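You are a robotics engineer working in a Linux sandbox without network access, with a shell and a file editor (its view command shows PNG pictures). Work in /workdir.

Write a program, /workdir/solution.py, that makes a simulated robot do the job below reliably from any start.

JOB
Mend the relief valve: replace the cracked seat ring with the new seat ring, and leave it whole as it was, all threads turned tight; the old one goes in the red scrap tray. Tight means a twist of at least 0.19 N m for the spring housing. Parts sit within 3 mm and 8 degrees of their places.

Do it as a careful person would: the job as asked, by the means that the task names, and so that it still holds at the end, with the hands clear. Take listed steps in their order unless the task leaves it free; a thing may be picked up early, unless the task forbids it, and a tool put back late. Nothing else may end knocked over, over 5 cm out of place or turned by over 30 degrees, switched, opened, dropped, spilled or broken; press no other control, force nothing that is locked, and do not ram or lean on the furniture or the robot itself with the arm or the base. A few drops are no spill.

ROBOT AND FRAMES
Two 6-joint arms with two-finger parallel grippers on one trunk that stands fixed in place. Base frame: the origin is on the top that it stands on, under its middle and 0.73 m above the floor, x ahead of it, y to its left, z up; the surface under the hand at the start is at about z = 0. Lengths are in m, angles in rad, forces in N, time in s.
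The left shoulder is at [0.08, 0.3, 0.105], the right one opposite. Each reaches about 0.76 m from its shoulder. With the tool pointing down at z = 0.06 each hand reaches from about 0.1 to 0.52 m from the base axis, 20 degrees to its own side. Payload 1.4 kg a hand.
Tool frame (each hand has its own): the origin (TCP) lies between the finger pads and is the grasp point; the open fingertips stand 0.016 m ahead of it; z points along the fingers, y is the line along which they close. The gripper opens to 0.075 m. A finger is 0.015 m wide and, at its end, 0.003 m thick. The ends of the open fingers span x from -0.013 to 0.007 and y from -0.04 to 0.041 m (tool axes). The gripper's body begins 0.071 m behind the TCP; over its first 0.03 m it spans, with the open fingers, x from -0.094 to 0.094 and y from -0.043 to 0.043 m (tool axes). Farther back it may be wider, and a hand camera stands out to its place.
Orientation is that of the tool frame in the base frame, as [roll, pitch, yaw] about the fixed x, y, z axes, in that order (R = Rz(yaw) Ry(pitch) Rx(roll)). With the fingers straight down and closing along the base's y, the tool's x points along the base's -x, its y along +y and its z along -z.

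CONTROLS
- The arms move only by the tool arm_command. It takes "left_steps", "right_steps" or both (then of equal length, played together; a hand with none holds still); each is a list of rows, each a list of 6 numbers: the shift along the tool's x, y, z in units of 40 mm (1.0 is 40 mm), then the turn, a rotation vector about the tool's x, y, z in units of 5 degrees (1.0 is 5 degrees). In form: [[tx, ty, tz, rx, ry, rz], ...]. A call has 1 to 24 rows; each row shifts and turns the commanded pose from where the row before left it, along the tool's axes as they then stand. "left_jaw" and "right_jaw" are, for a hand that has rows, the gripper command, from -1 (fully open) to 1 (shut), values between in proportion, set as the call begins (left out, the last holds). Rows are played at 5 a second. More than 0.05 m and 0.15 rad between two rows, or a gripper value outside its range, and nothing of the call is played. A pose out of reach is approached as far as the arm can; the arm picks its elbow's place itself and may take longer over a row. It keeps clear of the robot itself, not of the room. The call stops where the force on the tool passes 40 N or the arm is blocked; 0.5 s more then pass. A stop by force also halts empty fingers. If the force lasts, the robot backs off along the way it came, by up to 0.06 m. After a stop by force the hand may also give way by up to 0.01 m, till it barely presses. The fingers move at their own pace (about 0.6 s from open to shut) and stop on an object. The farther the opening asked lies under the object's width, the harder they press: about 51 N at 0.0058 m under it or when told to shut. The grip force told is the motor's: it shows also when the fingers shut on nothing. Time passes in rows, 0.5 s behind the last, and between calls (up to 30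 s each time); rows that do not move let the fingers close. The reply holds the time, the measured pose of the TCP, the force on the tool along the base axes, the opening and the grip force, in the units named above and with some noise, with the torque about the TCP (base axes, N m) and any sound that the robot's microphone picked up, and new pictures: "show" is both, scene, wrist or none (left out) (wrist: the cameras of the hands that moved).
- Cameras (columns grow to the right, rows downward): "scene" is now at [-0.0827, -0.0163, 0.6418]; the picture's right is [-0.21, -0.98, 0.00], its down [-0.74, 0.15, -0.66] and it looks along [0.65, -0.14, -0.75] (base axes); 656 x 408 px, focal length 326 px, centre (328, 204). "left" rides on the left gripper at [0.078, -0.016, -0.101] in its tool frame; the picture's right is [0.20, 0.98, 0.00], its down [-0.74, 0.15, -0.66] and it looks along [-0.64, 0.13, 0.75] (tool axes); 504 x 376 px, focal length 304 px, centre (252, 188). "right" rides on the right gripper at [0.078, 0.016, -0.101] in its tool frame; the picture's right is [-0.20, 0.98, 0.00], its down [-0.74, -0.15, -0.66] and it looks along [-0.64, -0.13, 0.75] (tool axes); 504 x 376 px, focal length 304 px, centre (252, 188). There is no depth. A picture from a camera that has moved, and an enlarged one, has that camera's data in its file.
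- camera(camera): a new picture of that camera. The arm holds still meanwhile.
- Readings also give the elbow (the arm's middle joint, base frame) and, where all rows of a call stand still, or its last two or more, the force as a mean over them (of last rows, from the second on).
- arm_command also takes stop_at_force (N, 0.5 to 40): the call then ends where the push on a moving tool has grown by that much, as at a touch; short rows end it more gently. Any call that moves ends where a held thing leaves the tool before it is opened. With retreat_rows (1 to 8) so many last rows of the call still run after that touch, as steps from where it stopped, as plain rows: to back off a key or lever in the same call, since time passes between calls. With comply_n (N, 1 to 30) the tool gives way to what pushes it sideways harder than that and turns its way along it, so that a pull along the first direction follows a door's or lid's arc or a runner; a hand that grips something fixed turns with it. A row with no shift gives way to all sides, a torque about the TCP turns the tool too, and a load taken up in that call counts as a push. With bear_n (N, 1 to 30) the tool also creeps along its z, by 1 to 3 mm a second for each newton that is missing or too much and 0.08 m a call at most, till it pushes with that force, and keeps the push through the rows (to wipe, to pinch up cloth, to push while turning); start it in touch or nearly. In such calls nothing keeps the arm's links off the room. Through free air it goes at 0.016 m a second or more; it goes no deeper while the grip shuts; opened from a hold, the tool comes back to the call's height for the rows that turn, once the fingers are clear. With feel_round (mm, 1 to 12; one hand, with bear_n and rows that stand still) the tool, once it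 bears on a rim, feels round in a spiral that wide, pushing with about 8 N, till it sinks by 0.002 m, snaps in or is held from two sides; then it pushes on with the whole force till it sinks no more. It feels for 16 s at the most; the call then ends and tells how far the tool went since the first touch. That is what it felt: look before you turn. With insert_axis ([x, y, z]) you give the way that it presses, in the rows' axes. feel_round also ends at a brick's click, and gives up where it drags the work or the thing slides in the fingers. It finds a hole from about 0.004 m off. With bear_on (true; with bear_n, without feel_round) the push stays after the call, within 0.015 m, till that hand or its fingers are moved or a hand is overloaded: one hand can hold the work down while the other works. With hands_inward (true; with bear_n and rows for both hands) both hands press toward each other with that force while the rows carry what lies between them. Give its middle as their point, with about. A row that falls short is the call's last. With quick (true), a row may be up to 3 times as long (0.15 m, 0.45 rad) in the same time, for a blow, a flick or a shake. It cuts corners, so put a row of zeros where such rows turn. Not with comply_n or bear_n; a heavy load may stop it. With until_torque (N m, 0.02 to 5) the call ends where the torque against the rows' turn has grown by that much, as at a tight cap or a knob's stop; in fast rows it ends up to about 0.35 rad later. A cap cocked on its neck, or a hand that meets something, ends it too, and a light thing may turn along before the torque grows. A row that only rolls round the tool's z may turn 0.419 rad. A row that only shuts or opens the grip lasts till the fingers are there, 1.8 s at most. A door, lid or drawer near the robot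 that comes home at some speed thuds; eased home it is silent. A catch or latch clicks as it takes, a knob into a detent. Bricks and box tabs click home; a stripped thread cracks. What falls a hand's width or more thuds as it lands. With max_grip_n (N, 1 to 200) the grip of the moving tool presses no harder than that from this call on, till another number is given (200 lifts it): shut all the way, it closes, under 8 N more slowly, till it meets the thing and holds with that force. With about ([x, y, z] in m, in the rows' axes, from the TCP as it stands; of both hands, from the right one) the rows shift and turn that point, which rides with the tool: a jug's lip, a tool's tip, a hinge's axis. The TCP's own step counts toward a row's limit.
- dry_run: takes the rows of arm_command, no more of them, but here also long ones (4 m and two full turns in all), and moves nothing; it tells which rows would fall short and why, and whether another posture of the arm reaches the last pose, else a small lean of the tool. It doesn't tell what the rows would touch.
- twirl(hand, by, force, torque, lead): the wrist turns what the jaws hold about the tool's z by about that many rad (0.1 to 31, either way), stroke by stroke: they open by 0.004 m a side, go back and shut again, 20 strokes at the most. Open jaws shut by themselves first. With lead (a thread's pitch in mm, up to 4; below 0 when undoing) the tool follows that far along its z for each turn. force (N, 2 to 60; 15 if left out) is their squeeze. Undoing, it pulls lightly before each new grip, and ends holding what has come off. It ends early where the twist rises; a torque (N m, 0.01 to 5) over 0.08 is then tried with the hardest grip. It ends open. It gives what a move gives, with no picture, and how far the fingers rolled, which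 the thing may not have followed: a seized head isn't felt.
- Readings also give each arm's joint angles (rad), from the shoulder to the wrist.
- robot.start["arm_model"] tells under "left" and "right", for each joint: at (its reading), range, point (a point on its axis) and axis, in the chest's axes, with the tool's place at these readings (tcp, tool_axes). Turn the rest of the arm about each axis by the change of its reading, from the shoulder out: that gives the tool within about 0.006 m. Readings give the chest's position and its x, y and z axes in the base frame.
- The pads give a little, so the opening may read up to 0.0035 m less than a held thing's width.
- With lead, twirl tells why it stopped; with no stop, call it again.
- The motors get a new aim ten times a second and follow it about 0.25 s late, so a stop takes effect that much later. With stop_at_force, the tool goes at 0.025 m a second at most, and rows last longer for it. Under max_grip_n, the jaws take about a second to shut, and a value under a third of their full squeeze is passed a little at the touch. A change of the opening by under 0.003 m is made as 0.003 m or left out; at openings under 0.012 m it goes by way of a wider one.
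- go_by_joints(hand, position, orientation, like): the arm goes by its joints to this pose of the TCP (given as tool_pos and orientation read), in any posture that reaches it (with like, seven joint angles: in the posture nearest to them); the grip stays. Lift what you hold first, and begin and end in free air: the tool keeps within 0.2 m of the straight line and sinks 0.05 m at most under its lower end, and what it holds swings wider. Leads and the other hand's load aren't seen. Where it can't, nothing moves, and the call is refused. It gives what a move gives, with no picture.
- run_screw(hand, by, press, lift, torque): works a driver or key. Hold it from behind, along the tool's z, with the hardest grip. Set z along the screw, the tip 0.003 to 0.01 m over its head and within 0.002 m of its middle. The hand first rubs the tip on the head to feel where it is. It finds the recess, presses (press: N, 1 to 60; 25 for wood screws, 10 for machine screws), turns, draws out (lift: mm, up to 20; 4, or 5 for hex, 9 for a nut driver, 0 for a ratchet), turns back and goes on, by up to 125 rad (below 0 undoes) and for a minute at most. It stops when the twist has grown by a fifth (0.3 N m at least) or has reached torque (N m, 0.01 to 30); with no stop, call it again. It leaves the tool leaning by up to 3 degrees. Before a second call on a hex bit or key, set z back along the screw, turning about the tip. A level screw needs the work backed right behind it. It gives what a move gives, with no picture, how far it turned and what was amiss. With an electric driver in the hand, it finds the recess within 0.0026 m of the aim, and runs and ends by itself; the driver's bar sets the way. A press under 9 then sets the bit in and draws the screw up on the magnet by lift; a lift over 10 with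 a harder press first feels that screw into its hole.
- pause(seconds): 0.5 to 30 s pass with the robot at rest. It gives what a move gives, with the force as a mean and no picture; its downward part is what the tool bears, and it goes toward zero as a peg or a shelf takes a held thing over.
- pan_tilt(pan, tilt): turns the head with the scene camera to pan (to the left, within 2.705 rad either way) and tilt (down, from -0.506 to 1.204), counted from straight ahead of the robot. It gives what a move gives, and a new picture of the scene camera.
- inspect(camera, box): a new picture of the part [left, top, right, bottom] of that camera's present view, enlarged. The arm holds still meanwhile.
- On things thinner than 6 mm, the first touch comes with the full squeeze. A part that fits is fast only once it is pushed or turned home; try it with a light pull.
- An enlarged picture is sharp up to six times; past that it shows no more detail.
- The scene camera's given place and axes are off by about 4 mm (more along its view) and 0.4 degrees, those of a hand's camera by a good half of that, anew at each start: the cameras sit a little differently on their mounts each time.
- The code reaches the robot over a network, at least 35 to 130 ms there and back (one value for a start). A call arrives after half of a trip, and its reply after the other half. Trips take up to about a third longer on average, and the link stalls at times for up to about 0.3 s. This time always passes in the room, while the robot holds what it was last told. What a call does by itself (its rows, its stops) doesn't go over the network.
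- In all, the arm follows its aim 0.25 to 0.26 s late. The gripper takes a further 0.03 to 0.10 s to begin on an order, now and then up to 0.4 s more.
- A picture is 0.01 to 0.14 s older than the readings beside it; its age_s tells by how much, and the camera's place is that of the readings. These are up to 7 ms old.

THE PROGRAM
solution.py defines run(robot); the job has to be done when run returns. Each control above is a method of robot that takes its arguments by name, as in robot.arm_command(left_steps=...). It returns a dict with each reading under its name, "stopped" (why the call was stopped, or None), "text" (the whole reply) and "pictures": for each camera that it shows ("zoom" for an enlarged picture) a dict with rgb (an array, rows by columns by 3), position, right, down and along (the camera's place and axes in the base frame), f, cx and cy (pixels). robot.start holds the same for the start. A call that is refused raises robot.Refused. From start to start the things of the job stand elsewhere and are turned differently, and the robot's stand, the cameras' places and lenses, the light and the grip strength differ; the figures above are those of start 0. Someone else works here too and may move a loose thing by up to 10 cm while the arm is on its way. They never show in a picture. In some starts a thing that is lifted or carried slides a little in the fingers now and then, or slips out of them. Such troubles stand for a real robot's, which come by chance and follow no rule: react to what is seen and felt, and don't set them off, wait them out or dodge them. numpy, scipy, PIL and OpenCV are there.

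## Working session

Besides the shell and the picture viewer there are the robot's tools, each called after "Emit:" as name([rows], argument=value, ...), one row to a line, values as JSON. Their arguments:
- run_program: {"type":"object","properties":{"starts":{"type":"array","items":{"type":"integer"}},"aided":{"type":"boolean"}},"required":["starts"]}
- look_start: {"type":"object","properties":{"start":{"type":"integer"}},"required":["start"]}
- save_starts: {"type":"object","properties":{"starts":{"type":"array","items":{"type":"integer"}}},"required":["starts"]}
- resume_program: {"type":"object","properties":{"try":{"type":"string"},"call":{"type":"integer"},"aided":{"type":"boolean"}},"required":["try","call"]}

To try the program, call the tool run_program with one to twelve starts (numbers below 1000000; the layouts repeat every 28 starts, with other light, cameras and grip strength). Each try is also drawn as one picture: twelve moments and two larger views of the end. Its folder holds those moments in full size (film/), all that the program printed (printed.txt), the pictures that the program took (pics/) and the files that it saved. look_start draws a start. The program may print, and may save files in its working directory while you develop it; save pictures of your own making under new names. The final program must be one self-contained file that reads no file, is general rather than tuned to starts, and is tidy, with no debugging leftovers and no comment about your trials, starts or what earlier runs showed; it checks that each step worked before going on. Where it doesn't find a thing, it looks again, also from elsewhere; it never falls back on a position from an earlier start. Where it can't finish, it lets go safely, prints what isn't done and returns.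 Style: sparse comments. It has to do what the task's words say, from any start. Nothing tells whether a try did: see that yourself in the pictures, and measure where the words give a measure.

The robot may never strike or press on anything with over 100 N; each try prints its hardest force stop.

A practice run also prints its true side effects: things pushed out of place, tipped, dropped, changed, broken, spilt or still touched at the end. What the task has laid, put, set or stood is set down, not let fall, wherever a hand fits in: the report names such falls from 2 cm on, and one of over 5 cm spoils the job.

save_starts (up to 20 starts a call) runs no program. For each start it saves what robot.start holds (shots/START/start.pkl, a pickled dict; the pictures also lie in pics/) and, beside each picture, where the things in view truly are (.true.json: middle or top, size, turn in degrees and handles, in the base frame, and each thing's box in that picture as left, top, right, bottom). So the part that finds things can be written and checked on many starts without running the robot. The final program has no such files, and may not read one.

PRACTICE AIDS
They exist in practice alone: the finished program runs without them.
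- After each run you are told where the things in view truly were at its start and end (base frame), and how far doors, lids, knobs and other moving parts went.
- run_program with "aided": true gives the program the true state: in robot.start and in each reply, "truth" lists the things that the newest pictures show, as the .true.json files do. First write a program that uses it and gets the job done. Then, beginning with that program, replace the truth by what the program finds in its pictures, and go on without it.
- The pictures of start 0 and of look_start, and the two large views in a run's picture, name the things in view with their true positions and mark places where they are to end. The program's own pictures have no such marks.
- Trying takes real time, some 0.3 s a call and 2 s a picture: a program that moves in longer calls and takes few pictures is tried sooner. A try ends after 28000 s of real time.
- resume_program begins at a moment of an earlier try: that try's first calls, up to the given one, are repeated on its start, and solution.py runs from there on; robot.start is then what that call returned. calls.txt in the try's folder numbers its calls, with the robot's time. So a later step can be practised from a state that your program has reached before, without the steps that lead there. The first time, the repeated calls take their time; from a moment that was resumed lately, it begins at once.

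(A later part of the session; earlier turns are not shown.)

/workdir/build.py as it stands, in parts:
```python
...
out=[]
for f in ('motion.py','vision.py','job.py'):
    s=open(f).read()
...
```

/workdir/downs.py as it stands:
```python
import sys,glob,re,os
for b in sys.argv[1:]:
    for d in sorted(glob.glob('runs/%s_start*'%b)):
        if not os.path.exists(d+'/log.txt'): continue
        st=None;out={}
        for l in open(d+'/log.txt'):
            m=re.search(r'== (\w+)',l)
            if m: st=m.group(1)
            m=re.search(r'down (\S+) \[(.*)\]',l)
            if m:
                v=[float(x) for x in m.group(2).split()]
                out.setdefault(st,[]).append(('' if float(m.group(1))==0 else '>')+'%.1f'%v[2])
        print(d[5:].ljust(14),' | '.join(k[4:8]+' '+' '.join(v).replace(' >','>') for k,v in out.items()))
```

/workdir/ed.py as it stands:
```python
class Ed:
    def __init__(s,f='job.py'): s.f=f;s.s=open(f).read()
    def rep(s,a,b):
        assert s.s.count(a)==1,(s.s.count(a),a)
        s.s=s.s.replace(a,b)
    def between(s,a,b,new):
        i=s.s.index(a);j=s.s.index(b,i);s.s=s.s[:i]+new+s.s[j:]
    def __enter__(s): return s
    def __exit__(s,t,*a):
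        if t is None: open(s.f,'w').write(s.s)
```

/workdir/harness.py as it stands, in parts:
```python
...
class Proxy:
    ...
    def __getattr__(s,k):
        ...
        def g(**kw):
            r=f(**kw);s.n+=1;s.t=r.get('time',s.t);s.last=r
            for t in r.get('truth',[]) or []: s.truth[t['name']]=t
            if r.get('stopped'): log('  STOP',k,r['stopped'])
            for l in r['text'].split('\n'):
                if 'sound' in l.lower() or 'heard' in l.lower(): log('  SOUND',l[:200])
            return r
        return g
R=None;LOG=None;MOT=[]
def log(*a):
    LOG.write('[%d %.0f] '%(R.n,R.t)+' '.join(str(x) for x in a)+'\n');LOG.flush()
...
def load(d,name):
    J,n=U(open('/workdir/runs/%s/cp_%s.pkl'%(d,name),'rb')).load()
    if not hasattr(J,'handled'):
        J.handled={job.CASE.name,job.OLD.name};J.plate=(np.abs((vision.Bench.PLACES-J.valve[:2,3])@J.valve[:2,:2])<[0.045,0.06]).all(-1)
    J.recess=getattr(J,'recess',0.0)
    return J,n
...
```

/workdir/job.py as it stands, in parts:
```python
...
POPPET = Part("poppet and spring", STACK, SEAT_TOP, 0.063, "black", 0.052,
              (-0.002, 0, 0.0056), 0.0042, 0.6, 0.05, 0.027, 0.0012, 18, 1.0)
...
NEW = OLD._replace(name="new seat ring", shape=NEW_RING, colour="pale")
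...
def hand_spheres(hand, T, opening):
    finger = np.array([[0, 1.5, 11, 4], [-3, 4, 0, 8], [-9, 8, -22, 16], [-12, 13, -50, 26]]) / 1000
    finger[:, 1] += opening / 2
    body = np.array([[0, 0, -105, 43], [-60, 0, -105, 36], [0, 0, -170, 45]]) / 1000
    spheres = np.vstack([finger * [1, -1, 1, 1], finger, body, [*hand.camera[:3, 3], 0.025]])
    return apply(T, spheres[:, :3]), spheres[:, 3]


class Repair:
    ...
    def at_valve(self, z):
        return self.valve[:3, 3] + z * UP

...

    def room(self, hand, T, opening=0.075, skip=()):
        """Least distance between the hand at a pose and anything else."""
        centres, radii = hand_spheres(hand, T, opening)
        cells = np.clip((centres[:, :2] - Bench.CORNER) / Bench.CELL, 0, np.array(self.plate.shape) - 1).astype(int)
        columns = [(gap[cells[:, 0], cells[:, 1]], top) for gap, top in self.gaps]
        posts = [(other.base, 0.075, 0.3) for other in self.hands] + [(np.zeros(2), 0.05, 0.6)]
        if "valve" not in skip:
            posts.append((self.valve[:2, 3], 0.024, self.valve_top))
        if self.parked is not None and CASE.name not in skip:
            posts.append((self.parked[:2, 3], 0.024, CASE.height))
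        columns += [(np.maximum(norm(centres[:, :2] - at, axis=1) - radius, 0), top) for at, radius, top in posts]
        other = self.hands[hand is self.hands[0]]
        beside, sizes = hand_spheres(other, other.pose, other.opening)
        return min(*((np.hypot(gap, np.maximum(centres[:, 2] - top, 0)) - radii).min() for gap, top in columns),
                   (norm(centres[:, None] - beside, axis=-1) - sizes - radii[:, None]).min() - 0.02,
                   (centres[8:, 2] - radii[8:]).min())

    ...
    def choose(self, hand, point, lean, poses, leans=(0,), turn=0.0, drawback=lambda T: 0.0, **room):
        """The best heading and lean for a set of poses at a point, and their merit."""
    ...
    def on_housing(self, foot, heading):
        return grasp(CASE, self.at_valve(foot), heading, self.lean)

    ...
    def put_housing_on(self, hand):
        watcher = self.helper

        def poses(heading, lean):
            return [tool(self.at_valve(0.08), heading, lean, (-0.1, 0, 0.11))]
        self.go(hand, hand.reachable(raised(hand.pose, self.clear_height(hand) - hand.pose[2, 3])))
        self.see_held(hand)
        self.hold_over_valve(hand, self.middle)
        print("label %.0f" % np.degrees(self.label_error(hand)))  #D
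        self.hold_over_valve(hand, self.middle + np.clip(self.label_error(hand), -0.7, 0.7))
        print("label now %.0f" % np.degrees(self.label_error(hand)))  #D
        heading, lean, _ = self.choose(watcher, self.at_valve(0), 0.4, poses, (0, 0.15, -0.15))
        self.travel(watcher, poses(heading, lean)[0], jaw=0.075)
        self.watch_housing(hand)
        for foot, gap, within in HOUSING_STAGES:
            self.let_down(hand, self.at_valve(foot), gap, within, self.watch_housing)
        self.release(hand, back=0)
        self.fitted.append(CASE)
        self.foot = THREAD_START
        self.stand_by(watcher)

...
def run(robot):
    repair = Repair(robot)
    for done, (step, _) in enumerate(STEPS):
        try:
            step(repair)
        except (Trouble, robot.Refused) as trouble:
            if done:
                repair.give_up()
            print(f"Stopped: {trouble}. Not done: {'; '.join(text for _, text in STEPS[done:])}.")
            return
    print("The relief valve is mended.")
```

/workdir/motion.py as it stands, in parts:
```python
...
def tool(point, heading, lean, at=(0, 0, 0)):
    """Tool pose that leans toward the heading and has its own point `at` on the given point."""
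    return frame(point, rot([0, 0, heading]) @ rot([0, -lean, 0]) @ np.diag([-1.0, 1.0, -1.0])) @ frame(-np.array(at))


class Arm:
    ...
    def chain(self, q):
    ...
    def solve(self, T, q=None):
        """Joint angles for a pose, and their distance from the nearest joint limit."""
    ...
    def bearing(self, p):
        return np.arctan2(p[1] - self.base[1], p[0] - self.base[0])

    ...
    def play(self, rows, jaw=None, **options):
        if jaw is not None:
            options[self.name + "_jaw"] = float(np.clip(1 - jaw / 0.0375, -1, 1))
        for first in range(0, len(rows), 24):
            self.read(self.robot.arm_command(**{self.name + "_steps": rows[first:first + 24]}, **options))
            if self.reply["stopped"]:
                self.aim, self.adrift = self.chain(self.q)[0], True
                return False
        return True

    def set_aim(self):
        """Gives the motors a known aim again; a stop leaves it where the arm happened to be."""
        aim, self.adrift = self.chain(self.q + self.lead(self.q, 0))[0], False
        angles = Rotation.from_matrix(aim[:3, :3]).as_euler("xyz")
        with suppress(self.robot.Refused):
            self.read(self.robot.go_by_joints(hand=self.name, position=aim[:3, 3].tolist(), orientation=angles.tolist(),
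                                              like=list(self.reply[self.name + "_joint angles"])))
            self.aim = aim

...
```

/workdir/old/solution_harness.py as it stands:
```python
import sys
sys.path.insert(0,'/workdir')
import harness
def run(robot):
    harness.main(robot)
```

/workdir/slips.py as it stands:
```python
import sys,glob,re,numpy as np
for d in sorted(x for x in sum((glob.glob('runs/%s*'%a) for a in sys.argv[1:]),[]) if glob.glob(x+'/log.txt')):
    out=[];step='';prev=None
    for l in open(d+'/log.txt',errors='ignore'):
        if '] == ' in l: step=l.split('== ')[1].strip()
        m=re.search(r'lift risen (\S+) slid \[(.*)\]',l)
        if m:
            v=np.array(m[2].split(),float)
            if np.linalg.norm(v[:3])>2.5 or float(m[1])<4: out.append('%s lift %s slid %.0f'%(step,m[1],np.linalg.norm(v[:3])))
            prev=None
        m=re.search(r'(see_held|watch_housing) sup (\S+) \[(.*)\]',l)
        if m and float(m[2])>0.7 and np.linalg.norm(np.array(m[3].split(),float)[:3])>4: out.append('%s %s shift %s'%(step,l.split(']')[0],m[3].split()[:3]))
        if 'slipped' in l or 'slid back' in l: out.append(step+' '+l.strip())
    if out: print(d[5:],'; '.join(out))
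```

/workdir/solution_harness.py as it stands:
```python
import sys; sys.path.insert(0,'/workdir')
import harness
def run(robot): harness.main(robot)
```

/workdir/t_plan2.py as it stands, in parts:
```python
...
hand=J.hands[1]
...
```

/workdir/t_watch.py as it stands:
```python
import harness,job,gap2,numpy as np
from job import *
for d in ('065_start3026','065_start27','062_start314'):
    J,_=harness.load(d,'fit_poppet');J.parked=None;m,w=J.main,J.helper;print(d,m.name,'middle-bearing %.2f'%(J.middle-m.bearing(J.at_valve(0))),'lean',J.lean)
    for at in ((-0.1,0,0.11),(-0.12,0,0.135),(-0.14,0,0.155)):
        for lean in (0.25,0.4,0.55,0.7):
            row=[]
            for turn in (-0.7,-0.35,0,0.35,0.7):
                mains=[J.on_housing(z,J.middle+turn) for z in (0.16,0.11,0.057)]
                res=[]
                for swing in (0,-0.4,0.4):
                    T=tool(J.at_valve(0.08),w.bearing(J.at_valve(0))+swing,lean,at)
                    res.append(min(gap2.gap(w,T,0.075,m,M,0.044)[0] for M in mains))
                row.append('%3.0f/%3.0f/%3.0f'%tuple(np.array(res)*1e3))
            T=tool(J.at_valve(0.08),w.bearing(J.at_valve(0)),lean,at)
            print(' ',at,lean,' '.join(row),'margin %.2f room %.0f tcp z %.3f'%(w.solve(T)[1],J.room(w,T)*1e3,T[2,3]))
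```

```bash
cd /workdir && sed -i 's/J.parked=None;/J.parked=None;J.fitted=[NEW,POPPET];/' t_watch.py && python t_watch.py
```

```text
065_start3026 right middle-bearing 0.00 lean 0.45
  (-0.1, 0, 0.11) 0.25 -23/-12/-50 -12/-14/-25 -13/-24/-12 -22/-28/-13 -28/-24/-21 margin 0.32 room 89 tcp z 0.162
  (-0.1, 0, 0.11) 0.4   4/ 16/-29  16/ 17/ -1  16/ 15/ 16  16/ 13/ 16  13/ 15/ 16 margin 0.56 room 67 tcp z 0.142
  (-0.1, 0, 0.11) 0.55  14/ 38/-27  38/ 40/  9  40/ 40/ 39  40/ 40/ 39  40/ 40/ 41 margin 0.79 room 51 tcp z 0.122
  (-0.1, 0, 0.11) 0.7  33/ 62/ -2  62/ 65/ 28  64/ 65/ 63  66/ 65/ 63  65/ 65/ 66 margin 0.65 room 41 tcp z 0.100
  (-0.12, 0, 0.135) 0.25  -4/ 11/-38  11/ 11/ -7  11/  2/ 11   3/ -1/ 11  -1/  2/  4 margin 0.25 room 63 tcp z 0.181
  (-0.12, 0, 0.135) 0.4  19/ 45/-18  45/ 47/ 14  46/ 42/ 45  43/ 39/ 46  39/ 42/ 44 margin 0.48 room 39 tcp z 0.158
  (-0.12, 0, 0.135) 0.55  38/ 68/  2  68/ 70/ 33  70/ 69/ 68  70/ 69/ 69  68/ 69/ 70 margin 0.70 room 21 tcp z 0.132
  (-0.12, 0, 0.135) 0.7  58/ 92/ 25  92/ 94/ 53  94/ 94/ 90  95/ 94/ 93  93/ 94/ 95 margin 0.61 room 10 tcp z 0.106
  (-0.14, 0, 0.155) 0.25  15/ 35/-24  35/ 35/ 10  35/ 29/ 35  30/ 26/ 35  26/ 29/ 31 margin 0.18 room 39 tcp z 0.196
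  (-0.14, 0, 0.155) 0.4  37/ 68/  2  68/ 71/ 32  70/ 68/ 69  69/ 65/ 69  65/ 68/ 70 margin 0.40 room 13 tcp z 0.168
  (-0.14, 0, 0.155) 0.55  62/ 95/ 28  95/ 98/ 58  97/ 97/ 94  97/ 96/ 97  96/ 96/ 98 margin 0.61 room -6 tcp z 0.139
  (-0.14, 0, 0.155) 0.7  83/119/ 53 119/122/ 78 121/122/115 122/121/121 120/122/123 margin 0.58 room -19 tcp z 0.108
065_start27 left middle-bearing 0.00 lean 0.45
  (-0.1, 0, 0.11) 0.25 -26/-16/-27 -17/-12/-26 -12/-18/-19 -15/-38/-13 -34/-64/-13 margin 0.08 room 99 tcp z 0.162
  (-0.1, 0, 0.11) 0.4  15/ 18/ 14  18/ 15/ 14  15/ 13/ 17  15/-18/ 15 -14/-39/ 16 margin 0.47 room 103 tcp z 0.142
  (-0.1, 0, 0.11) 0.55  39/ 41/ 39  42/ 38/ 39  38/ 26/ 42  32/-12/ 38  -6/-32/ 37 margin 0.79 room 83 tcp z 0.122
  (-0.1, 0, 0.11) 0.7  65/ 66/ 64  67/ 62/ 64  62/ 44/ 68  50/  9/ 63  14/ -7/ 55 margin 1.11 room 66 tcp z 0.100
  (-0.12, 0, 0.135) 0.25   0/  9/ -1   8/ 11/ -0  11/  3/  7   7/-23/ 11 -18/-42/ 10 margin 0.06 room 124 tcp z 0.181
  (-0.12, 0, 0.135) 0.4  40/ 48/ 39  47/ 45/ 40  45/ 31/ 46  36/ -5/ 45  -0/-22/ 40 margin 0.44 room 109 tcp z 0.158
  (-0.12, 0, 0.135) 0.55  68/ 71/ 68  72/ 68/ 68  68/ 50/ 72  55/ 14/ 68  19/ -4/ 60 margin 0.77 room 84 tcp z 0.132
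  (-0.12, 0, 0.135) 0.7  93/ 95/ 93  96/ 92/ 93  92/ 69/ 97  75/ 36/ 92  40/ 20/ 80 margin 1.01 room 59 tcp z 0.106
  (-0.14, 0, 0.155) 0.25  27/ 35/ 26  34/ 35/ 27  35/ 24/ 33  27/-10/ 35  -5/-35/ 30 margin 0.05 room 117 tcp z 0.196
  (-0.14, 0, 0.155) 0.4  66/ 72/ 65  73/ 68/ 66  68/ 49/ 72  55/ 14/ 69  18/ -3/ 60 margin 0.42 room 113 tcp z 0.168
  (-0.14, 0, 0.155) 0.55  96/ 99/ 95 100/ 95/ 95  96/ 74/ 99  79/ 41/ 96  45/ 24/ 84 margin 0.74 room 86 tcp z 0.139
  (-0.14, 0, 0.155) 0.7 121/123/120 124/119/120 119/ 94/124 100/ 62/120  66/ 48/105 margin 0.93 room 56 tcp z 0.108
062_start314 left middle-bearing 0.00 lean 0.45
  (-0.1, 0, 0.11) 0.25 -26/-17/-26 -18/-12/-27 -13/-16/-20 -13/-34/-13 -31/-61/-12 margin 0.09 room 99 tcp z 0.162
  (-0.1, 0, 0.11) 0.4  14/ 18/ 14  18/ 15/ 14  15/ 15/ 17  16/-14/ 15 -10/-34/ 17 margin 0.47 room 106 tcp z 0.142
  (-0.1, 0, 0.11) 0.55  39/ 42/ 39  43/ 38/ 39  38/ 31/ 42  36/ -7/ 39  -2/-33/ 39 margin 0.79 room 94 tcp z 0.122
  (-0.1, 0, 0.11) 0.7  64/ 66/ 64  67/ 62/ 64  63/ 49/ 67  54/ 13/ 63  18/ -9/ 60 margin 1.10 room 80 tcp z 0.100
  (-0.12, 0, 0.135) 0.25  -0/  8/ -0   7/ 11/ -1  11/  6/  5   9/-19/ 11 -14/-40/ 11 margin 0.07 room 116 tcp z 0.181
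  (-0.12, 0, 0.135) 0.4  40/ 47/ 40  46/ 45/ 39  45/ 35/ 45  40/ -1/ 45   4/-23/ 44 margin 0.44 room 110 tcp z 0.158
  (-0.12, 0, 0.135) 0.55  68/ 72/ 68  72/ 68/ 68  68/ 54/ 71  60/ 18/ 69  23/ -8/ 65 margin 0.76 room 107 tcp z 0.132
  (-0.12, 0, 0.135) 0.7  93/ 96/ 93  97/ 92/ 93  92/ 74/ 96  79/ 39/ 93  44/ 19/ 85 margin 1.01 room 91 tcp z 0.106
  (-0.14, 0, 0.155) 0.25  27/ 34/ 27  33/ 35/ 26  35/ 26/ 32  30/ -6/ 35  -1/-37/ 33 margin 0.06 room 110 tcp z 0.196
  (-0.14, 0, 0.155) 0.4  66/ 73/ 66  72/ 68/ 65  69/ 54/ 71  59/ 18/ 69  22/ -4/ 65 margin 0.42 room 106 tcp z 0.168
  (-0.14, 0, 0.155) 0.55  96/100/ 96  99/ 96/ 95  96/ 78/ 99  84/ 44/ 96  48/ 20/ 89 margin 0.74 room 97 tcp z 0.139
  (-0.14, 0, 0.155) 0.7 121/124/121 124/119/120 120/ 99/124 104/ 66/120  70/ 46/109 margin 0.92 room 81 tcp z 0.108
```

```bash
cd /workdir && mkdir -p old/v063 && cp motion.py vision.py job.py harness.py old/v063/ && python - <<'EOF'
from ed import Ed
with Ed('job.py') as e:
    e.rep('''    body = np.array([[0, 0, -105, 43], [-60, 0, -105, 36], [0, 0, -170, 45]]) / 1000
    spheres = np.vstack([finger * [1, -1, 1, 1], finger, body, [*hand.camera[:3, 3], 0.025]])
''','''    body = [[0, 0, -105, 43], [-60, 0, -105, 36], *product((-75, 75), (-25, 25), [-86], [25])]
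    wrist = [[0, 0, -170, 45], [-83, 0, -166, 50], [-44, 0, -240, 45]]
    spheres = np.vstack([finger * [1, -1, 1, 1], finger, np.array(body + wrist) / 1000, [*hand.camera[:3, 3], 0.025]])
''')
    e.rep('''    def room(self, hand, T, opening=0.075, skip=()):
        """Least distance between the hand at a pose and anything else."""
''','''    def room(self, hand, T, opening=0.075, skip=(), sinking=0.0):
        """Least distance between the hand at a pose and anything else, also with the other hand sinking past it."""
''')
    e.rep('''        posts = [(other.base, 0.075, 0.3) for other in self.hands] + [(np.zeros(2), 0.05, 0.6)]
''','''        posts = [(other.base, 0.075, 0.3) for other in self.hands] + [((0, 0), 0.05, 0.15), ((-0.1, 0), 0.05, 0.6)]
''')
    e.rep('''        beside, sizes = hand_spheres(other, other.pose, other.opening)
''','''        beside, sizes = hand_spheres(other, other.pose, other.opening)
        apart = centres[:, None] - beside
        apart[..., 2] -= np.clip(apart[..., 2], -sinking, 0)
''')
    e.rep('''(norm(centres[:, None] - beside, axis=-1) - sizes - radii[:, None]).min() - 0.02,''','''(norm(apart, axis=-1) - sizes - radii[:, None]).min() - 0.03,''')
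    e.rep('''            return [tool(self.at_valve(0.08), heading, lean, (-0.1, 0, 0.11))]
''','''            return [tool(self.at_valve(0.08), heading, lean, (-0.106, 0, 0.118))]
''')
    e.rep('''self.choose(watcher, self.at_valve(0), 0.4, poses, (0, 0.15, -0.15))''','''self.choose(watcher, self.at_valve(0), 0.6, poses, (0, 0.1, -0.1), sinking=0.17)''')
    e.rep('''        except (Trouble, robot.Refused) as trouble:''','''        except (Trouble, robot.Refused, np.linalg.LinAlgError) as trouble:''')
with Ed('motion.py') as e:
    e.rep('''                self.aim, self.adrift = self.chain(self.q)[0], True
                return False
''','''                self.aim, self.adrift = self.chain(self.q)[0], True
                return False
            self.adrift |= "out of reach" in self.reply["text"]
''')
    e.rep('''a stop leaves it where the arm happened to be."""''','''a stop or a short row leaves it where the arm happened to be."""''')
with Ed('harness.py') as e:
    e.rep('''                if 'sound' in l.lower() or 'heard' in l.lower(): log('  SOUND',l[:200])
''','''                if 'sound' in l.lower() or 'heard' in l.lower(): log('  SOUND',l[:200])
                elif k in ('arm_command','go_by_joints') and not l.startswith(('left_','right_','chest','head','time','left joints','right joints','stopped in')) and l.strip(): log('  NOTE',l[:200])
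''')
EOF
cat > t_watch2.py <<'EOF'
import harness,job,gap2,numpy as np
from job import *
job.print=lambda *a:None
for d in ('065_start3026','065_start24','065_start3020','065_start27','062_start314','065_start3023'):
    J,_=harness.load(d,'fit_poppet');J.parked=None;J.fitted=[NEW,POPPET];m,w=J.main,J.helper;row=[]
    def poses(heading, lean): return [tool(J.at_valve(0.08), heading, lean, (-0.106, 0, 0.118))]
    for turn in (-0.7,-0.35,0,0.35,0.7):
        m.q=m.solve(J.on_housing(0.16,J.middle+turn))[0];m.opening=0.044
        hd,ln,merit=J.choose(w,J.at_valve(0),0.6,poses,(0,0.1,-0.1),sinking=0.17);T=poses(hd,ln)[0]
        g=min(gap2.gap(w,T,0.075,m,J.on_housing(z,J.middle+turn),0.044)[0] for z in np.arange(0,0.17,0.02))
        row.append('sw%+.1f ln%.1f m%.1f gap%3.0f'%(hd-w.bearing(J.at_valve(0)),ln,merit,g*1e3))
    print(d.ljust(14),m.name.ljust(5),' | '.join(row))
EOF
python t_watch2.py; ls t_plan*; sed -n 1,40p t_plan2.py
```

```text
065_start3026  right sw-0.4 ln0.6 m3.0 gap 55 | sw+0.0 ln0.6 m3.0 gap 55 | sw+0.0 ln0.6 m3.0 gap 56 | sw+0.0 ln0.6 m3.0 gap 57 | sw+0.0 ln0.6 m3.0 gap 56
065_start24    right sw-0.4 ln0.6 m3.0 gap 55 | sw+0.0 ln0.6 m3.0 gap 55 | sw+0.0 ln0.6 m3.0 gap 57 | sw+0.0 ln0.6 m3.0 gap 56 | sw+0.0 ln0.6 m3.0 gap 56
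065_start3020  right sw-0.4 ln0.6 m3.0 gap 55 | sw+0.0 ln0.6 m3.0 gap 55 | sw+0.0 ln0.6 m3.0 gap 57 | sw+0.0 ln0.6 m3.0 gap 56 | sw+0.0 ln0.6 m3.0 gap 56
065_start27    left  sw+0.0 ln0.6 m3.0 gap 55 | sw+0.0 ln0.6 m3.0 gap 59 | sw+0.0 ln0.6 m3.0 gap 55 | sw+0.2 ln0.6 m3.0 gap 55 | sw+0.6 ln0.6 m3.0 gap 55
062_start314   left  sw+0.0 ln0.6 m3.0 gap 55 | sw+0.0 ln0.6 m3.0 gap 59 | sw+0.0 ln0.6 m3.0 gap 55 | sw+0.2 ln0.6 m3.0 gap 55 | sw+0.6 ln0.6 m3.0 gap 55
065_start3023  left  sw+0.0 ln0.6 m3.0 gap 55 | sw+0.0 ln0.6 m3.0 gap 59 | sw+0.0 ln0.6 m3.0 gap 55 | sw+0.2 ln0.6 m3.0 gap 55 | sw+0.6 ln0.6 m3.0 gap 55
t_plan.py
t_plan2.py
import pickle,numpy as np,time
import job
from job import *
from vd import *
J,_=pickle.load(open('runs/034_start2/cp_fit_poppet.pkl','rb'));J.parked=None
J.gaps[0]=(np.full_like(J.gaps[0][0],0.1),0.04);J.valve=frame([0.33,0.4,0])
hand=J.hands[1]
for r in (0.2,0.26,0.32,0.4,0.48):
  c=np.r_[hand.base+r*np.array([np.cos(0.4),np.sin(0.4)]),0]
  for side,slant in ((1,0.75),(1,0.68),(1,0.5),(-1,0.68),(1,0.0),(-1,0.0)):
    a=[];b=[]
    for rel in np.radians(np.arange(-180,180,20)):
        yaw=hand.bearing(c)+rel;pose=tipped(c,yaw)
        goal = tool(apply(pose, FALLEN.hold * UP), yaw + np.pi * (side > 0), side * slant, FALLEN.at)
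        a.append(J.merit(hand,[goal,backed(goal,0.07),raised(goal,0.04)]))
        G=inv(pose)@goal
        b.append(J.merit(hand,[tipped(c,yaw,np.pi/2,g)@G for g in (0,0.04)]))
    f=lambda v:''.join('.' if x<0.2 else '%d'%x for x in v)
    print(r,'%2d %.2f'%(side,slant),'lying',f(a),'standing',f(b))
```

```bash
cd /workdir && cp solution_harness.py solution.py
```

```text
(no output)
```

Emit:
run_program(starts=[3026,314,27,24,3020,3021,3022,3023,3024,3025,3027,3028])

```text
start 3026: the program ran to its end; ended at 580 s after 333 calls; force stops 0; side effects: none; picture: runs/070_start3026/film.png
truly, at the start (base frame, m): new seat ring middle [0.237, -0.038, 0.006], turned -57.0 degrees; spring housing middle [0.33, -0.02, 0.097], turned -90.0 degrees; scrap top [0.356, -0.222, 0.004], turned -104.0 degrees; red scrap tray middle [0.356, -0.222, 0.018], turned -104.0 degrees; small parts board middle [0.34, 0.2, 0.015], turned -90.0 degrees; hex key set middle [0.54, 0.4, 0.014], turned -80.0 degrees; spring clamp middle [0.369, 0.5, 0.012], turned -20.0 degrees; ear defenders middle [0.42, -0.51, 0.041], turned -78.0 degrees; relief valve leaflet middle [0.592, -0.131, 0.133], turned -91.0 degrees
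truly, at the end (base frame, m): spring housing middle [0.33, -0.02, 0.097], turned -90.0 degrees; cracked seat ring middle [0.359, -0.228, 0.01], turned -121.0 degrees; scrap top [0.356, -0.222, 0.004], turned -104.0 degrees; red scrap tray middle [0.356, -0.222, 0.018], turned -104.0 degrees; small parts board middle [0.34, 0.2, 0.015], turned -90.0 degrees; ear defenders middle [0.42, -0.51, 0.041], turned -78.0 degrees; spring clamp middle [0.369, 0.5, 0.012], turned -20.0 degrees; hex key set middle [0.54, 0.4, 0.014], turned -80.0 degrees; relief valve leaflet middle [0.592, -0.131, 0.133], turned -91.0 degrees

start 314: the program ran to its end; ended at 584 s after 361 calls; force stops 0; side effects: none; picture: runs/070_start314/film.png
truly, at the start (base frame, m): new seat ring middle [0.227, 0.238, 0.006], turned -133.0 degrees; spring housing middle [0.33, 0.18, 0.097], turned -90.0 degrees; scrap top [0.343, -0.117, 0.004], turned -64.0 degrees; ear defenders middle [0.42, -0.31, 0.041], turned -78.0 degrees; small parts board middle [0.34, 0.4, 0.015], turned -90.0 degrees; red scrap tray middle [0.343, -0.117, 0.018], turned -64.0 degrees; relief valve leaflet middle [0.592, 0.071, 0.133], turned -99.0 degrees; hex key set middle [0.54, 0.6, 0.014], turned -80.0 degrees; spring clamp middle [0.369, 0.7, 0.012], turned -20.0 degrees
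truly, at the end (base frame, m): valve poppet middle [0.33, 0.18, 0.101], turned -90.0 degrees; spring plate middle [0.33, 0.18, 0.086], turned -90.0 degrees; spring housing middle [0.33, 0.18, 0.097], turned -91.0 degrees; cracked seat ring middle [0.345, -0.113, 0.01], turned -121.0 degrees; scrap top [0.343, -0.117, 0.004], turned -64.0 degrees; ear defenders middle [0.42, -0.31, 0.041], turned -78.0 degrees; small parts board middle [0.34, 0.4, 0.015], turned -90.0 degrees; red scrap tray middle [0.343, -0.117, 0.018], turned -64.0 degrees; hex key set middle [0.54, 0.6, 0.014], turned -80.0 degrees; spring clamp middle [0.369, 0.7, 0.012], turned -20.0 degrees; relief valve leaflet middle [0.592, 0.071, 0.133], turned -99.0 degrees

start 27: the program ran to its end; ended at 604 s after 339 calls; force stops 0; side effects: none; picture: runs/070_start27/film.png
truly, at the start (base frame, m): new seat ring middle [0.257, 0.035, 0.006], turned -170.0 degrees; spring housing middle [0.33, 0.18, 0.097], turned -90.0 degrees; scrap top [0.281, -0.084, 0.004], turned -75.0 degrees; ear defenders middle [0.42, -0.31, 0.041], turned -78.0 degrees; small parts board middle [0.34, 0.4, 0.015], turned -90.0 degrees; relief valve leaflet middle [0.565, 0.151, 0.133], turned -100.0 degrees; red scrap tray middle [0.281, -0.084, 0.018], turned -75.0 degrees; hex key set middle [0.54, 0.6, 0.014], turned -80.0 degrees; spring clamp middle [0.369, 0.7, 0.012], turned -20.0 degrees
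truly, at the end (base frame, m): spring housing middle [0.33, 0.18, 0.097], turned -90.0 degrees; cracked seat ring middle [0.28, -0.084, 0.01], turned -125.0 degrees; scrap top [0.275, -0.088, 0.004], turned -74.0 degrees; ear defenders middle [0.42, -0.31, 0.041], turned -78.0 degrees; small parts board middle [0.34, 0.4, 0.015], turned -90.0 degrees; red scrap tray middle [0.275, -0.088, 0.018], turned -74.0 degrees; spring clamp middle [0.369, 0.7, 0.012], turned -20.0 degrees; hex key set middle [0.54, 0.6, 0.014], turned -80.0 degrees; relief valve leaflet middle [0.565, 0.151, 0.133], turned -100.0 degrees

start 24: the program ran to its end; ended at 623 s after 374 calls; force stops 0; side effects: none; picture: runs/070_start24/film.png
truly, at the start (base frame, m): new seat ring middle [0.24, -0.07, 0.006], turned -138.0 degrees; spring housing middle [0.33, -0.02, 0.097], turned -90.0 degrees; scrap top [0.324, -0.229, 0.004], turned 126.0 degrees; red scrap tray middle [0.324, -0.229, 0.018], turned 126.0 degrees; small parts board middle [0.34, 0.2, 0.015], turned -90.0 degrees; hex key set middle [0.54, 0.4, 0.014], turned -80.0 degrees; spring clamp middle [0.369, 0.5, 0.012], turned -20.0 degrees; ear defenders middle [0.42, -0.51, 0.041], turned -78.0 degrees; relief valve leaflet middle [0.6, -0.049, 0.133], turned -86.0 degrees
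truly, at the end (base frame, m): spring housing middle [0.33, -0.02, 0.097], turned -91.0 degrees; cracked seat ring middle [0.326, -0.231, 0.01], turned -121.0 degrees; scrap top [0.324, -0.229, 0.004], turned 126.0 degrees; red scrap tray middle [0.324, -0.229, 0.018], turned 126.0 degrees; small parts board middle [0.34, 0.2, 0.015], turned -90.0 degrees; ear defenders middle [0.42, -0.51, 0.041], turned -78.0 degrees; spring clamp middle [0.369, 0.5, 0.012], turned -20.0 degrees; hex key set middle [0.54, 0.4, 0.014], turned -80.0 degrees; relief valve leaflet middle [0.6, -0.049, 0.133], turned -86.0 degrees

start 3020: the program ran to its end; ended at 593 s after 363 calls; force stops 0; side effects: none; picture: runs/070_start3020/film.png
truly, at the start (base frame, m): new seat ring middle [0.24, -0.07, 0.006], turned -138.0 degrees; spring housing middle [0.33, -0.02, 0.097], turned -90.0 degrees; scrap top [0.324, -0.229, 0.004], turned 126.0 degrees; red scrap tray middle [0.324, -0.229, 0.018], turned 126.0 degrees; small parts board middle [0.34, 0.2, 0.015], turned -90.0 degrees; hex key set middle [0.54, 0.4, 0.014], turned -80.0 degrees; spring clamp middle [0.369, 0.5, 0.012], turned -20.0 degrees; ear defenders middle [0.42, -0.51, 0.041], turned -78.0 degrees; relief valve leaflet middle [0.6, -0.049, 0.133], turned -86.0 degrees; air silencer middle [0.35, 0.705, 0.044], turned -90.0 degrees; wheel valve middle [0.261, 0.713, 0.045], turned -98.0 degrees
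truly, at the end (base frame, m): spring housing middle [0.33, -0.02, 0.097], turned -91.0 degrees; cracked seat ring middle [0.324, -0.228, 0.01], turned -122.0 degrees; scrap top [0.324, -0.23, 0.004], turned 126.0 degrees; red scrap tray middle [0.324, -0.23, 0.018], turned 126.0 degrees; small parts board middle [0.34, 0.2, 0.015], turned -90.0 degrees; ear defenders middle [0.42, -0.51, 0.041], turned -78.0 degrees; spring clamp middle [0.369, 0.5, 0.012], turned -20.0 degrees; hex key set middle [0.54, 0.4, 0.014], turned -80.0 degrees; relief valve leaflet middle [0.6, -0.049, 0.133], turned -86.0 degrees

start 3021: the program ran to its end; ended at 577 s after 337 calls; force stops 0; side effects: none; picture: runs/070_start3021/film.png
truly, at the start (base frame, m): new seat ring middle [0.231, 0.088, 0.006], turned -81.0 degrees; spring housing middle [0.33, 0.18, 0.097], turned -90.0 degrees; scrap top [0.249, -0.084, 0.004], turned -74.0 degrees; ear defenders middle [0.42, -0.31, 0.041], turned -78.0 degrees; small parts board middle [0.34, 0.4, 0.015], turned -90.0 degrees; relief valve leaflet middle [0.572, 0.092, 0.133], turned -93.0 degrees; red scrap tray middle [0.249, -0.084, 0.018], turned -74.0 degrees; hex key set middle [0.54, 0.6, 0.014], turned -80.0 degrees; spring clamp middle [0.369, 0.7, 0.012], turned -20.0 degrees
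truly, at the end (base frame, m): spring housing middle [0.33, 0.18, 0.097], turned -91.0 degrees; cracked seat ring middle [0.253, -0.082, 0.01], turned -129.0 degrees; scrap top [0.249, -0.084, 0.004], turned -74.0 degrees; ear defenders middle [0.42, -0.31, 0.041], turned -78.0 degrees; small parts board middle [0.34, 0.4, 0.015], turned -90.0 degrees; red scrap tray middle [0.249, -0.084, 0.018], turned -74.0 degrees; spring clamp middle [0.369, 0.7, 0.012], turned -20.0 degrees; hex key set middle [0.54, 0.6, 0.014], turned -80.0 degrees; relief valve leaflet middle [0.572, 0.092, 0.133], turned -93.0 degrees

start 3022: the program ran to its end; ended at 590 s after 333 calls; force stops 0; side effects: none; picture: runs/070_start3022/film.png
truly, at the start (base frame, m): new seat ring middle [0.449, -0.036, 0.006], turned 59.0 degrees; spring housing middle [0.33, -0.02, 0.097], turned -90.0 degrees; scrap top [0.323, -0.255, 0.004], turned -117.0 degrees; red scrap tray middle [0.323, -0.255, 0.018], turned -117.0 degrees; small parts board middle [0.34, 0.2, 0.015], turned -90.0 degrees; hex key set middle [0.54, 0.4, 0.014], turned -80.0 degrees; spring clamp middle [0.369, 0.5, 0.012], turned -20.0 degrees; ear defenders middle [0.42, -0.51, 0.041], turned -78.0 degrees; relief valve leaflet middle [0.624, 0.027, 0.133], turned -89.0 degrees
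truly, at the end (base frame, m): spring housing middle [0.33, -0.02, 0.097], turned -91.0 degrees; cracked seat ring middle [0.328, -0.255, 0.01], turned -126.0 degrees; scrap top [0.323, -0.255, 0.004], turned -117.0 degrees; red scrap tray middle [0.323, -0.255, 0.018], turned -117.0 degrees; small parts board middle [0.34, 0.2, 0.015], turned -90.0 degrees; ear defenders middle [0.42, -0.51, 0.041], turned -78.0 degrees; spring clamp middle [0.369, 0.5, 0.012], turned -20.0 degrees; hex key set middle [0.54, 0.4, 0.014], turned -80.0 degrees; relief valve leaflet middle [0.624, 0.027, 0.133], turned -89.0 degrees

start 3023: the program ran to its end; ended at 604 s after 345 calls; force stops 0; side effects: none; picture: runs/070_start3023/film.png
truly, at the start (base frame, m): new seat ring middle [0.257, 0.035, 0.006], turned -170.0 degrees; spring housing middle [0.33, 0.18, 0.097], turned -90.0 degrees; scrap top [0.281, -0.084, 0.004], turned -75.0 degrees; ear defenders middle [0.42, -0.31, 0.041], turned -78.0 degrees; small parts board middle [0.34, 0.4, 0.015], turned -90.0 degrees; relief valve leaflet middle [0.565, 0.151, 0.133], turned -100.0 degrees; red scrap tray middle [0.281, -0.084, 0.018], turned -75.0 degrees; hex key set middle [0.54, 0.6, 0.014], turned -80.0 degrees; spring clamp middle [0.369, 0.7, 0.012], turned -20.0 degrees
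truly, at the end (base frame, m): spring housing middle [0.33, 0.18, 0.097], turned -90.0 degrees; cracked seat ring middle [0.281, -0.082, 0.01], turned -129.0 degrees; scrap top [0.281, -0.084, 0.004], turned -75.0 degrees; ear defenders middle [0.42, -0.31, 0.041], turned -78.0 degrees; small parts board middle [0.34, 0.4, 0.015], turned -90.0 degrees; red scrap tray middle [0.281, -0.084, 0.018], turned -75.0 degrees; spring clamp middle [0.369, 0.7, 0.012], turned -20.0 degrees; hex key set middle [0.54, 0.6, 0.014], turned -80.0 degrees; relief valve leaflet middle [0.565, 0.151, 0.133], turned -100.0 degrees

start 3024: the program ran to its end; ended at 594 s after 339 calls; force stops 0; side effects: none; picture: runs/070_start3024/film.png
truly, at the start (base frame, m): spring housing middle [0.33, -0.02, 0.097], turned -90.0 degrees; scrap top [0.259, -0.209, 0.004], turned -99.0 degrees; small parts board middle [0.34, 0.2, 0.015], turned -90.0 degrees; red scrap tray middle [0.259, -0.209, 0.018], turned -99.0 degrees; hex key set middle [0.54, 0.4, 0.014], turned -80.0 degrees; spring clamp middle [0.369, 0.5, 0.012], turned -20.0 degrees; ear defenders middle [0.42, -0.51, 0.041], turned -78.0 degrees; relief valve leaflet middle [0.572, -0.092, 0.133], turned -87.0 degrees
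truly, at the end (base frame, m): spring housing middle [0.33, -0.02, 0.097], turned -90.0 degrees; cracked seat ring middle [0.261, -0.209, 0.01], turned -123.0 degrees; scrap top [0.259, -0.209, 0.004], turned -99.0 degrees; small parts board middle [0.34, 0.2, 0.015], turned -90.0 degrees; ear defenders middle [0.42, -0.51, 0.041], turned -78.0 degrees; red scrap tray middle [0.259, -0.209, 0.018], turned -99.0 degrees; spring clamp middle [0.369, 0.5, 0.012], turned -20.0 degrees; hex key set middle [0.54, 0.4, 0.014], turned -80.0 degrees; relief valve leaflet middle [0.572, -0.092, 0.133], turned -87.0 degrees

start 3025: the program ran to its end; ended at 607 s after 352 calls; force stops 0; side effects: none; picture: runs/070_start3025/film.png
truly, at the start (base frame, m): new seat ring middle [0.235, 0.106, 0.006], turned 126.0 degrees; spring housing middle [0.33, 0.18, 0.097], turned -90.0 degrees; scrap top [0.329, -0.14, 0.004], turned -97.0 degrees; ear defenders middle [0.42, -0.31, 0.041], turned -78.0 degrees; small parts board middle [0.34, 0.4, 0.015], turned -90.0 degrees; red scrap tray middle [0.329, -0.14, 0.018], turned -97.0 degrees; relief valve leaflet middle [0.56, 0.105, 0.133], turned -101.0 degrees; hex key set middle [0.54, 0.6, 0.014], turned -80.0 degrees; spring clamp middle [0.369, 0.7, 0.012], turned -20.0 degrees
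truly, at the end (base frame, m): valve poppet middle [0.331, 0.181, 0.101], turned -79.0 degrees; spring plate middle [0.331, 0.181, 0.086], turned -79.0 degrees; spring housing middle [0.33, 0.18, 0.097], turned -91.0 degrees; cracked seat ring middle [0.336, -0.143, 0.01], turned -127.0 degrees; scrap top [0.33, -0.141, 0.004], turned -97.0 degrees; ear defenders middle [0.42, -0.31, 0.041], turned -78.0 degrees; small parts board middle [0.34, 0.4, 0.015], turned -90.0 degrees; red scrap tray middle [0.33, -0.141, 0.018], turned -97.0 degrees; spring clamp middle [0.369, 0.7, 0.012], turned -20.0 degrees; hex key set middle [0.54, 0.6, 0.014], turned -80.0 degrees; relief valve leaflet middle [0.56, 0.105, 0.133], turned -101.0 degrees

start 3027: the program ran to its end; ended at 622 s after 361 calls; force stops 0; side effects: none; picture: runs/070_start3027/film.png
truly, at the start (base frame, m): new seat ring middle [0.262, 0.027, 0.006], turned 68.0 degrees; spring housing middle [0.33, 0.18, 0.097], turned -90.0 degrees; scrap top [0.372, -0.132, 0.004], turned -67.0 degrees; ear defenders middle [0.42, -0.31, 0.041], turned -78.0 degrees; small parts board middle [0.34, 0.4, 0.015], turned -90.0 degrees; red scrap tray middle [0.372, -0.132, 0.018], turned -67.0 degrees; relief valve leaflet middle [0.604, 0.085, 0.133], turned -85.0 degrees; hex key set middle [0.54, 0.6, 0.014], turned -80.0 degrees; spring clamp middle [0.369, 0.7, 0.012], turned -20.0 degrees
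truly, at the end (base frame, m): valve poppet middle [0.33, 0.18, 0.101], turned -90.0 degrees; spring plate middle [0.33, 0.18, 0.086], turned -90.0 degrees; spring housing middle [0.33, 0.18, 0.097], turned -91.0 degrees; cracked seat ring middle [0.376, -0.132, 0.01], turned -121.0 degrees; scrap top [0.373, -0.133, 0.004], turned -67.0 degrees; ear defenders middle [0.42, -0.31, 0.041], turned -78.0 degrees; small parts board middle [0.34, 0.4, 0.015], turned -90.0 degrees; red scrap tray middle [0.373, -0.133, 0.018], turned -67.0 degrees; spring clamp middle [0.369, 0.7, 0.012], turned -20.0 degrees; hex key set middle [0.54, 0.6, 0.014], turned -80.0 degrees

start 3028: the program ran to its end; ended at 560 s after 315 calls; force stops 0; side effects: none; picture: runs/070_start3028/film.png
truly, at the start (base frame, m): new seat ring middle [0.229, 0.007, 0.006], turned -173.0 degrees; spring housing middle [0.33, -0.02, 0.097], turned -90.0 degrees; scrap top [0.288, -0.186, 0.004], turned 7.0 degrees; small parts board middle [0.34, 0.2, 0.015], turned -90.0 degrees; red scrap tray middle [0.288, -0.186, 0.018], turned 7.0 degrees; hex key set middle [0.54, 0.4, 0.014], turned -80.0 degrees; spring clamp middle [0.369, 0.5, 0.012], turned -20.0 degrees; ear defenders middle [0.42, -0.51, 0.041], turned -78.0 degrees; relief valve leaflet middle [0.612, -0.145, 0.133], turned -94.0 degrees
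truly, at the end (base frame, m): spring housing middle [0.33, -0.02, 0.097], turned -89.0 degrees; cracked seat ring middle [0.289, -0.185, 0.01], turned -109.0 degrees; scrap top [0.288, -0.186, 0.004], turned 7.0 degrees; small parts board middle [0.34, 0.2, 0.015], turned -90.0 degrees; ear defenders middle [0.42, -0.51, 0.041], turned -78.0 degrees; red scrap tray middle [0.288, -0.186, 0.018], turned 7.0 degrees; spring clamp middle [0.369, 0.5, 0.012], turned -20.0 degrees; hex key set middle [0.54, 0.4, 0.014], turned -80.0 degrees; relief valve leaflet middle [0.612, -0.145, 0.133], turned -94.0 degrees
```

```bash
cd /workdir && cp old/solution_063.py solution.py; python downs.py 070; python gap2.py 070; for d in runs/070_start*; do grep -H "NOTE\|SOUND" $d/log.txt | sed 's/runs.070_//; s/.log.txt//' | cut -c1-200; done | head -70; python slips.py 070
```

```text
070_start24    new_ -0.2 | popp 0.5 | hous -4.2 -3.5 -1.6
070_start27    new_ -0.6 | popp 0.6 | hous -4.8 -5.8 -1.6
070_start3020  new_ -0.4 | popp 0.3 | hous -3.5 -3.6 -1.7
070_start3021  new_ -0.5 | popp 0.2 | hous -6.2 -6.7 -1.7
070_start3022  new_ -0.5 | popp 0.1 | hous -3.9 -3.5 -1.8
070_start3023  new_ -0.3 | popp 0.5 | hous -5.7 -5.8 -1.6
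070_start3024  new_ -0.4 | popp 0.5 | hous -6.0 -6.6 -2.0
070_start3025  new_ -0.4 | popp 3.3>0.2 | hous -4.8 -4.9 -1.4
070_start3026  new_ -0.6 | popp 0.4 | hous -1.7 -5.8 -1.8
070_start3027  new_ -0.5 | popp -0.1 | hous -5.7 -6.6 -1.6
070_start3028  new_ -0.3 | popp 0.6 | hous -2.5 -3.5 -1.6
070_start314   new_ -0.4 | popp 0.1 | hous -6.3 -6.8 -1.6
070_start24    main right gap 51 ('neck', 'f', 306)   post axis 96 ('c-', 17) 
070_start27    main left  gap 53 ('f', 'neck', 274)   post axis 148 ('c-', 21) 
070_start3020  main right gap 52 ('neck', 'f', 304)   post axis 96 ('w4', 17) 
070_start3021  main left  gap 53 ('f', 'neck', 271)   post axis 139 ('c-', 166) 
070_start3022  main right gap 54 ('neck', 'f', 274)   post axis 100 ('c-', 20) 
070_start3023  main left  gap 52 ('f', 'cam', 280)   post axis 149 ('c-', 23) 
070_start3024  main right gap 52 ('neck', 'f', 284)   post axis 55 ('f', 158) 
070_start3025  main left  gap 46 ('neck', 'f', 146)   post axis 139 ('w4', 23) 
070_start3026  main right gap 51 ('neck', 'f', 274)   post axis 75 ('f', 214) [('61', 'neck', 'f', 266)]
070_start3027  main left  gap 52 ('f', 'cam', 296)   post axis 144 ('c-', 23) 
070_start3028  main right gap 54 ('neck', 'f', 260)   post axis 96 ('w4', 17) 
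070_start314   main left  gap 48 ('neck', 'f', 151)   post axis 139 ('w4', 21) 
070_start3025 fit_poppet [199 331 shift ['-1.9', '-1.6', '-3.3']
```

```bash
cd /workdir && for b in 050 051 052 053 054 055 056 057 058 059 060 061 062; do d=$(ls -d runs/${b}_start* | head -1); echo "--- $b: $(ls -d runs/${b}_start* | sed 's/.*start//' | tr '\n' ' ')"; grep -c "" $d/solution.py; grep -l "drops" $d/solution.py >/dev/null && cat $d/solution.py | cut -c1-220; done; grep -l "righting" runs/0[4-6]*/log.txt | tr '\n' ' '
```

```text
--- 050: 177 
8
--- 051: 196 197 198 199 202 203 208 209 
3
--- 052: 203 
12
--- 053: 203 
23
--- 054: 203 
22
--- 055: 224 225 226 227 228 229 230 231 232 233 234 235 
3
--- 056: 224 
3
--- 057: 252 253 255 258 259 264 265 280 281 283 286 287 
3
--- 058: 286 
20
--- 059: 235 255 265 283 286 308 309 310 311 314 315 316 
3
--- 060: 
--- 061: 
--- 062: 1011 203 314 316 
3
runs/042_start2/log.txt runs/043_start2/log.txt runs/045_start2/log.txt runs/046_start2/log.txt runs/057_start265/log.txt runs/059_start255/log.txt runs/065_start3024/log.txt ls: cannot access 'runs/060_start*': No such file or directory
ls: cannot access 'runs/060_start*': No such file or directory
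grep: /solution.py: No such file or directory
grep: /solution.py: No such file or directory
ls: cannot access 'runs/061_start*': No such file or directory
ls: cannot access 'runs/061_start*': No such file or directory
grep: /solution.py: No such file or directory
grep: /solution.py: No such file or directory
```

```bash
cd /workdir && for f in $(grep -l "drops" runs/*/solution.py | awk -F_ '!s[$1]++'); do echo "--- $f: $(ls -d ${f%%_*}_start* | sed 's/.*start//' | tr '\n' ' ')"; cat $f | cut -c1-240; done | tail -90; cat t_right.py
```

```text
--- runs/040_start1/solution.py: 1 3 4 5 6 7 8 9 
import sys; sys.path.insert(0,'/workdir')
import harness
def run(robot):
    g=harness.seed(robot)
    harness.main(robot,until='remove_poppet',drops=[['remove_poppet','poppet and spring',g.uniform(0.008,0.07)]])
--- runs/041_start0/solution.py: 0 1 10 11 12 13 2 3 
import sys; sys.path.insert(0,'/workdir')
import harness
def run(robot):
    g=harness.seed(robot)
    harness.main(robot,until='fit_new_ring',tolerate=['scrap_old_ring'],drops=[['scrap_old_ring','cracked seat ring',g.uniform(0.015,0.06)],['fit_new_ring','new seat ring',g.uniform(0.02,0.115)]])
--- runs/047_start29/solution.py: 29 33 34 36 38 39 40 41 56 58 
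import sys; sys.path.insert(0,'/workdir')
import harness
def run(robot):
    g=harness.seed(robot);a,b=g.uniform(0.025,0.04),g.uniform(0.035,0.05)
    if g.random()<0.5:
        harness.main(robot,until='remove_poppet',drops=[['remove_poppet','poppet and spring',g.uniform(0.016,0.05)]+[1]*int(g.random()<0.5)])
    else:
        harness.main(robot,until='fit_new_ring',tolerate=['scrap_old_ring'],drops=[['scrap_old_ring','cracked seat ring',lambda d,z:d>a],['fit_new_ring','new seat ring',lambda d,z:d<b]])
import pickle,numpy as np,time
from job import *
np.set_printoptions(precision=2,suppress=True,linewidth=200)
J,_=pickle.load(open('runs/034_start2/cp_fit_poppet.pkl','rb'));J.parked=None
print(J.main.limits.T)
def tumbled(centre,yaw,rise,gap=0):
    R=rot(yaw*UP)@rot([0,np.pi/2-rise,0])
    return frame([*(centre[:2]-0.046*R[:2,2]),gap+0.0222*np.cos(rise)],R)
def merit(hand,Ts):
    q=None;m=3
    for T in Ts:
        q,mg=hand.solve(T,q)
        low=(lambda c,r:(c[:,2]-r).min())(*hand_spheres(hand,T,0.075))
        m=min(m,mg/0.05,low/0.002)
        if m<0: break
    return m
for c in (np.array([0.2,0.04]),np.array([0.18,-0.1]),np.array([0.3,-0.15])):
  for hand in J.hands:
    print(c,hand.name,'radial %.2f'%norm(c-hand.base))
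    for rel in np.radians(np.arange(-180,180,30)):
        yaw=hand.bearing(c)+rel;out=[]
        for flip in (0,1):
            for slant in (0.8,0.6,0.4,0.0):
                G=inv(tumbled(c,0,0))@tool([*(c+[0.028,0]),0.0222],np.pi*(1-flip),slant*(1-2*flip),(-0.002,0,0))
                m0=merit(hand,[tumbled(c,yaw,0)@G,backed(tumbled(c,yaw,0)@G,0.06)])
                if m0<0.5: continue
                ms=[(merit(hand,[tumbled(c,yaw+d*s,s*np.pi/2,0.012)@G for s in np.linspace(0,1,7)]+[tumbled(c,yaw+d,np.pi/2)@G]),d) for d in np.radians(np.arange(-150,180,30))]
                ok=[int(round(np.degrees(d))) for m,d in ms if m>1]
                out.append('%s%.1f:%s'%('F' if flip else 'n',slant,min(ok,key=abs) if ok else '-'))
        print('  top dir rel %4d'%round(np.degrees(rel)),' '.join(out))
```

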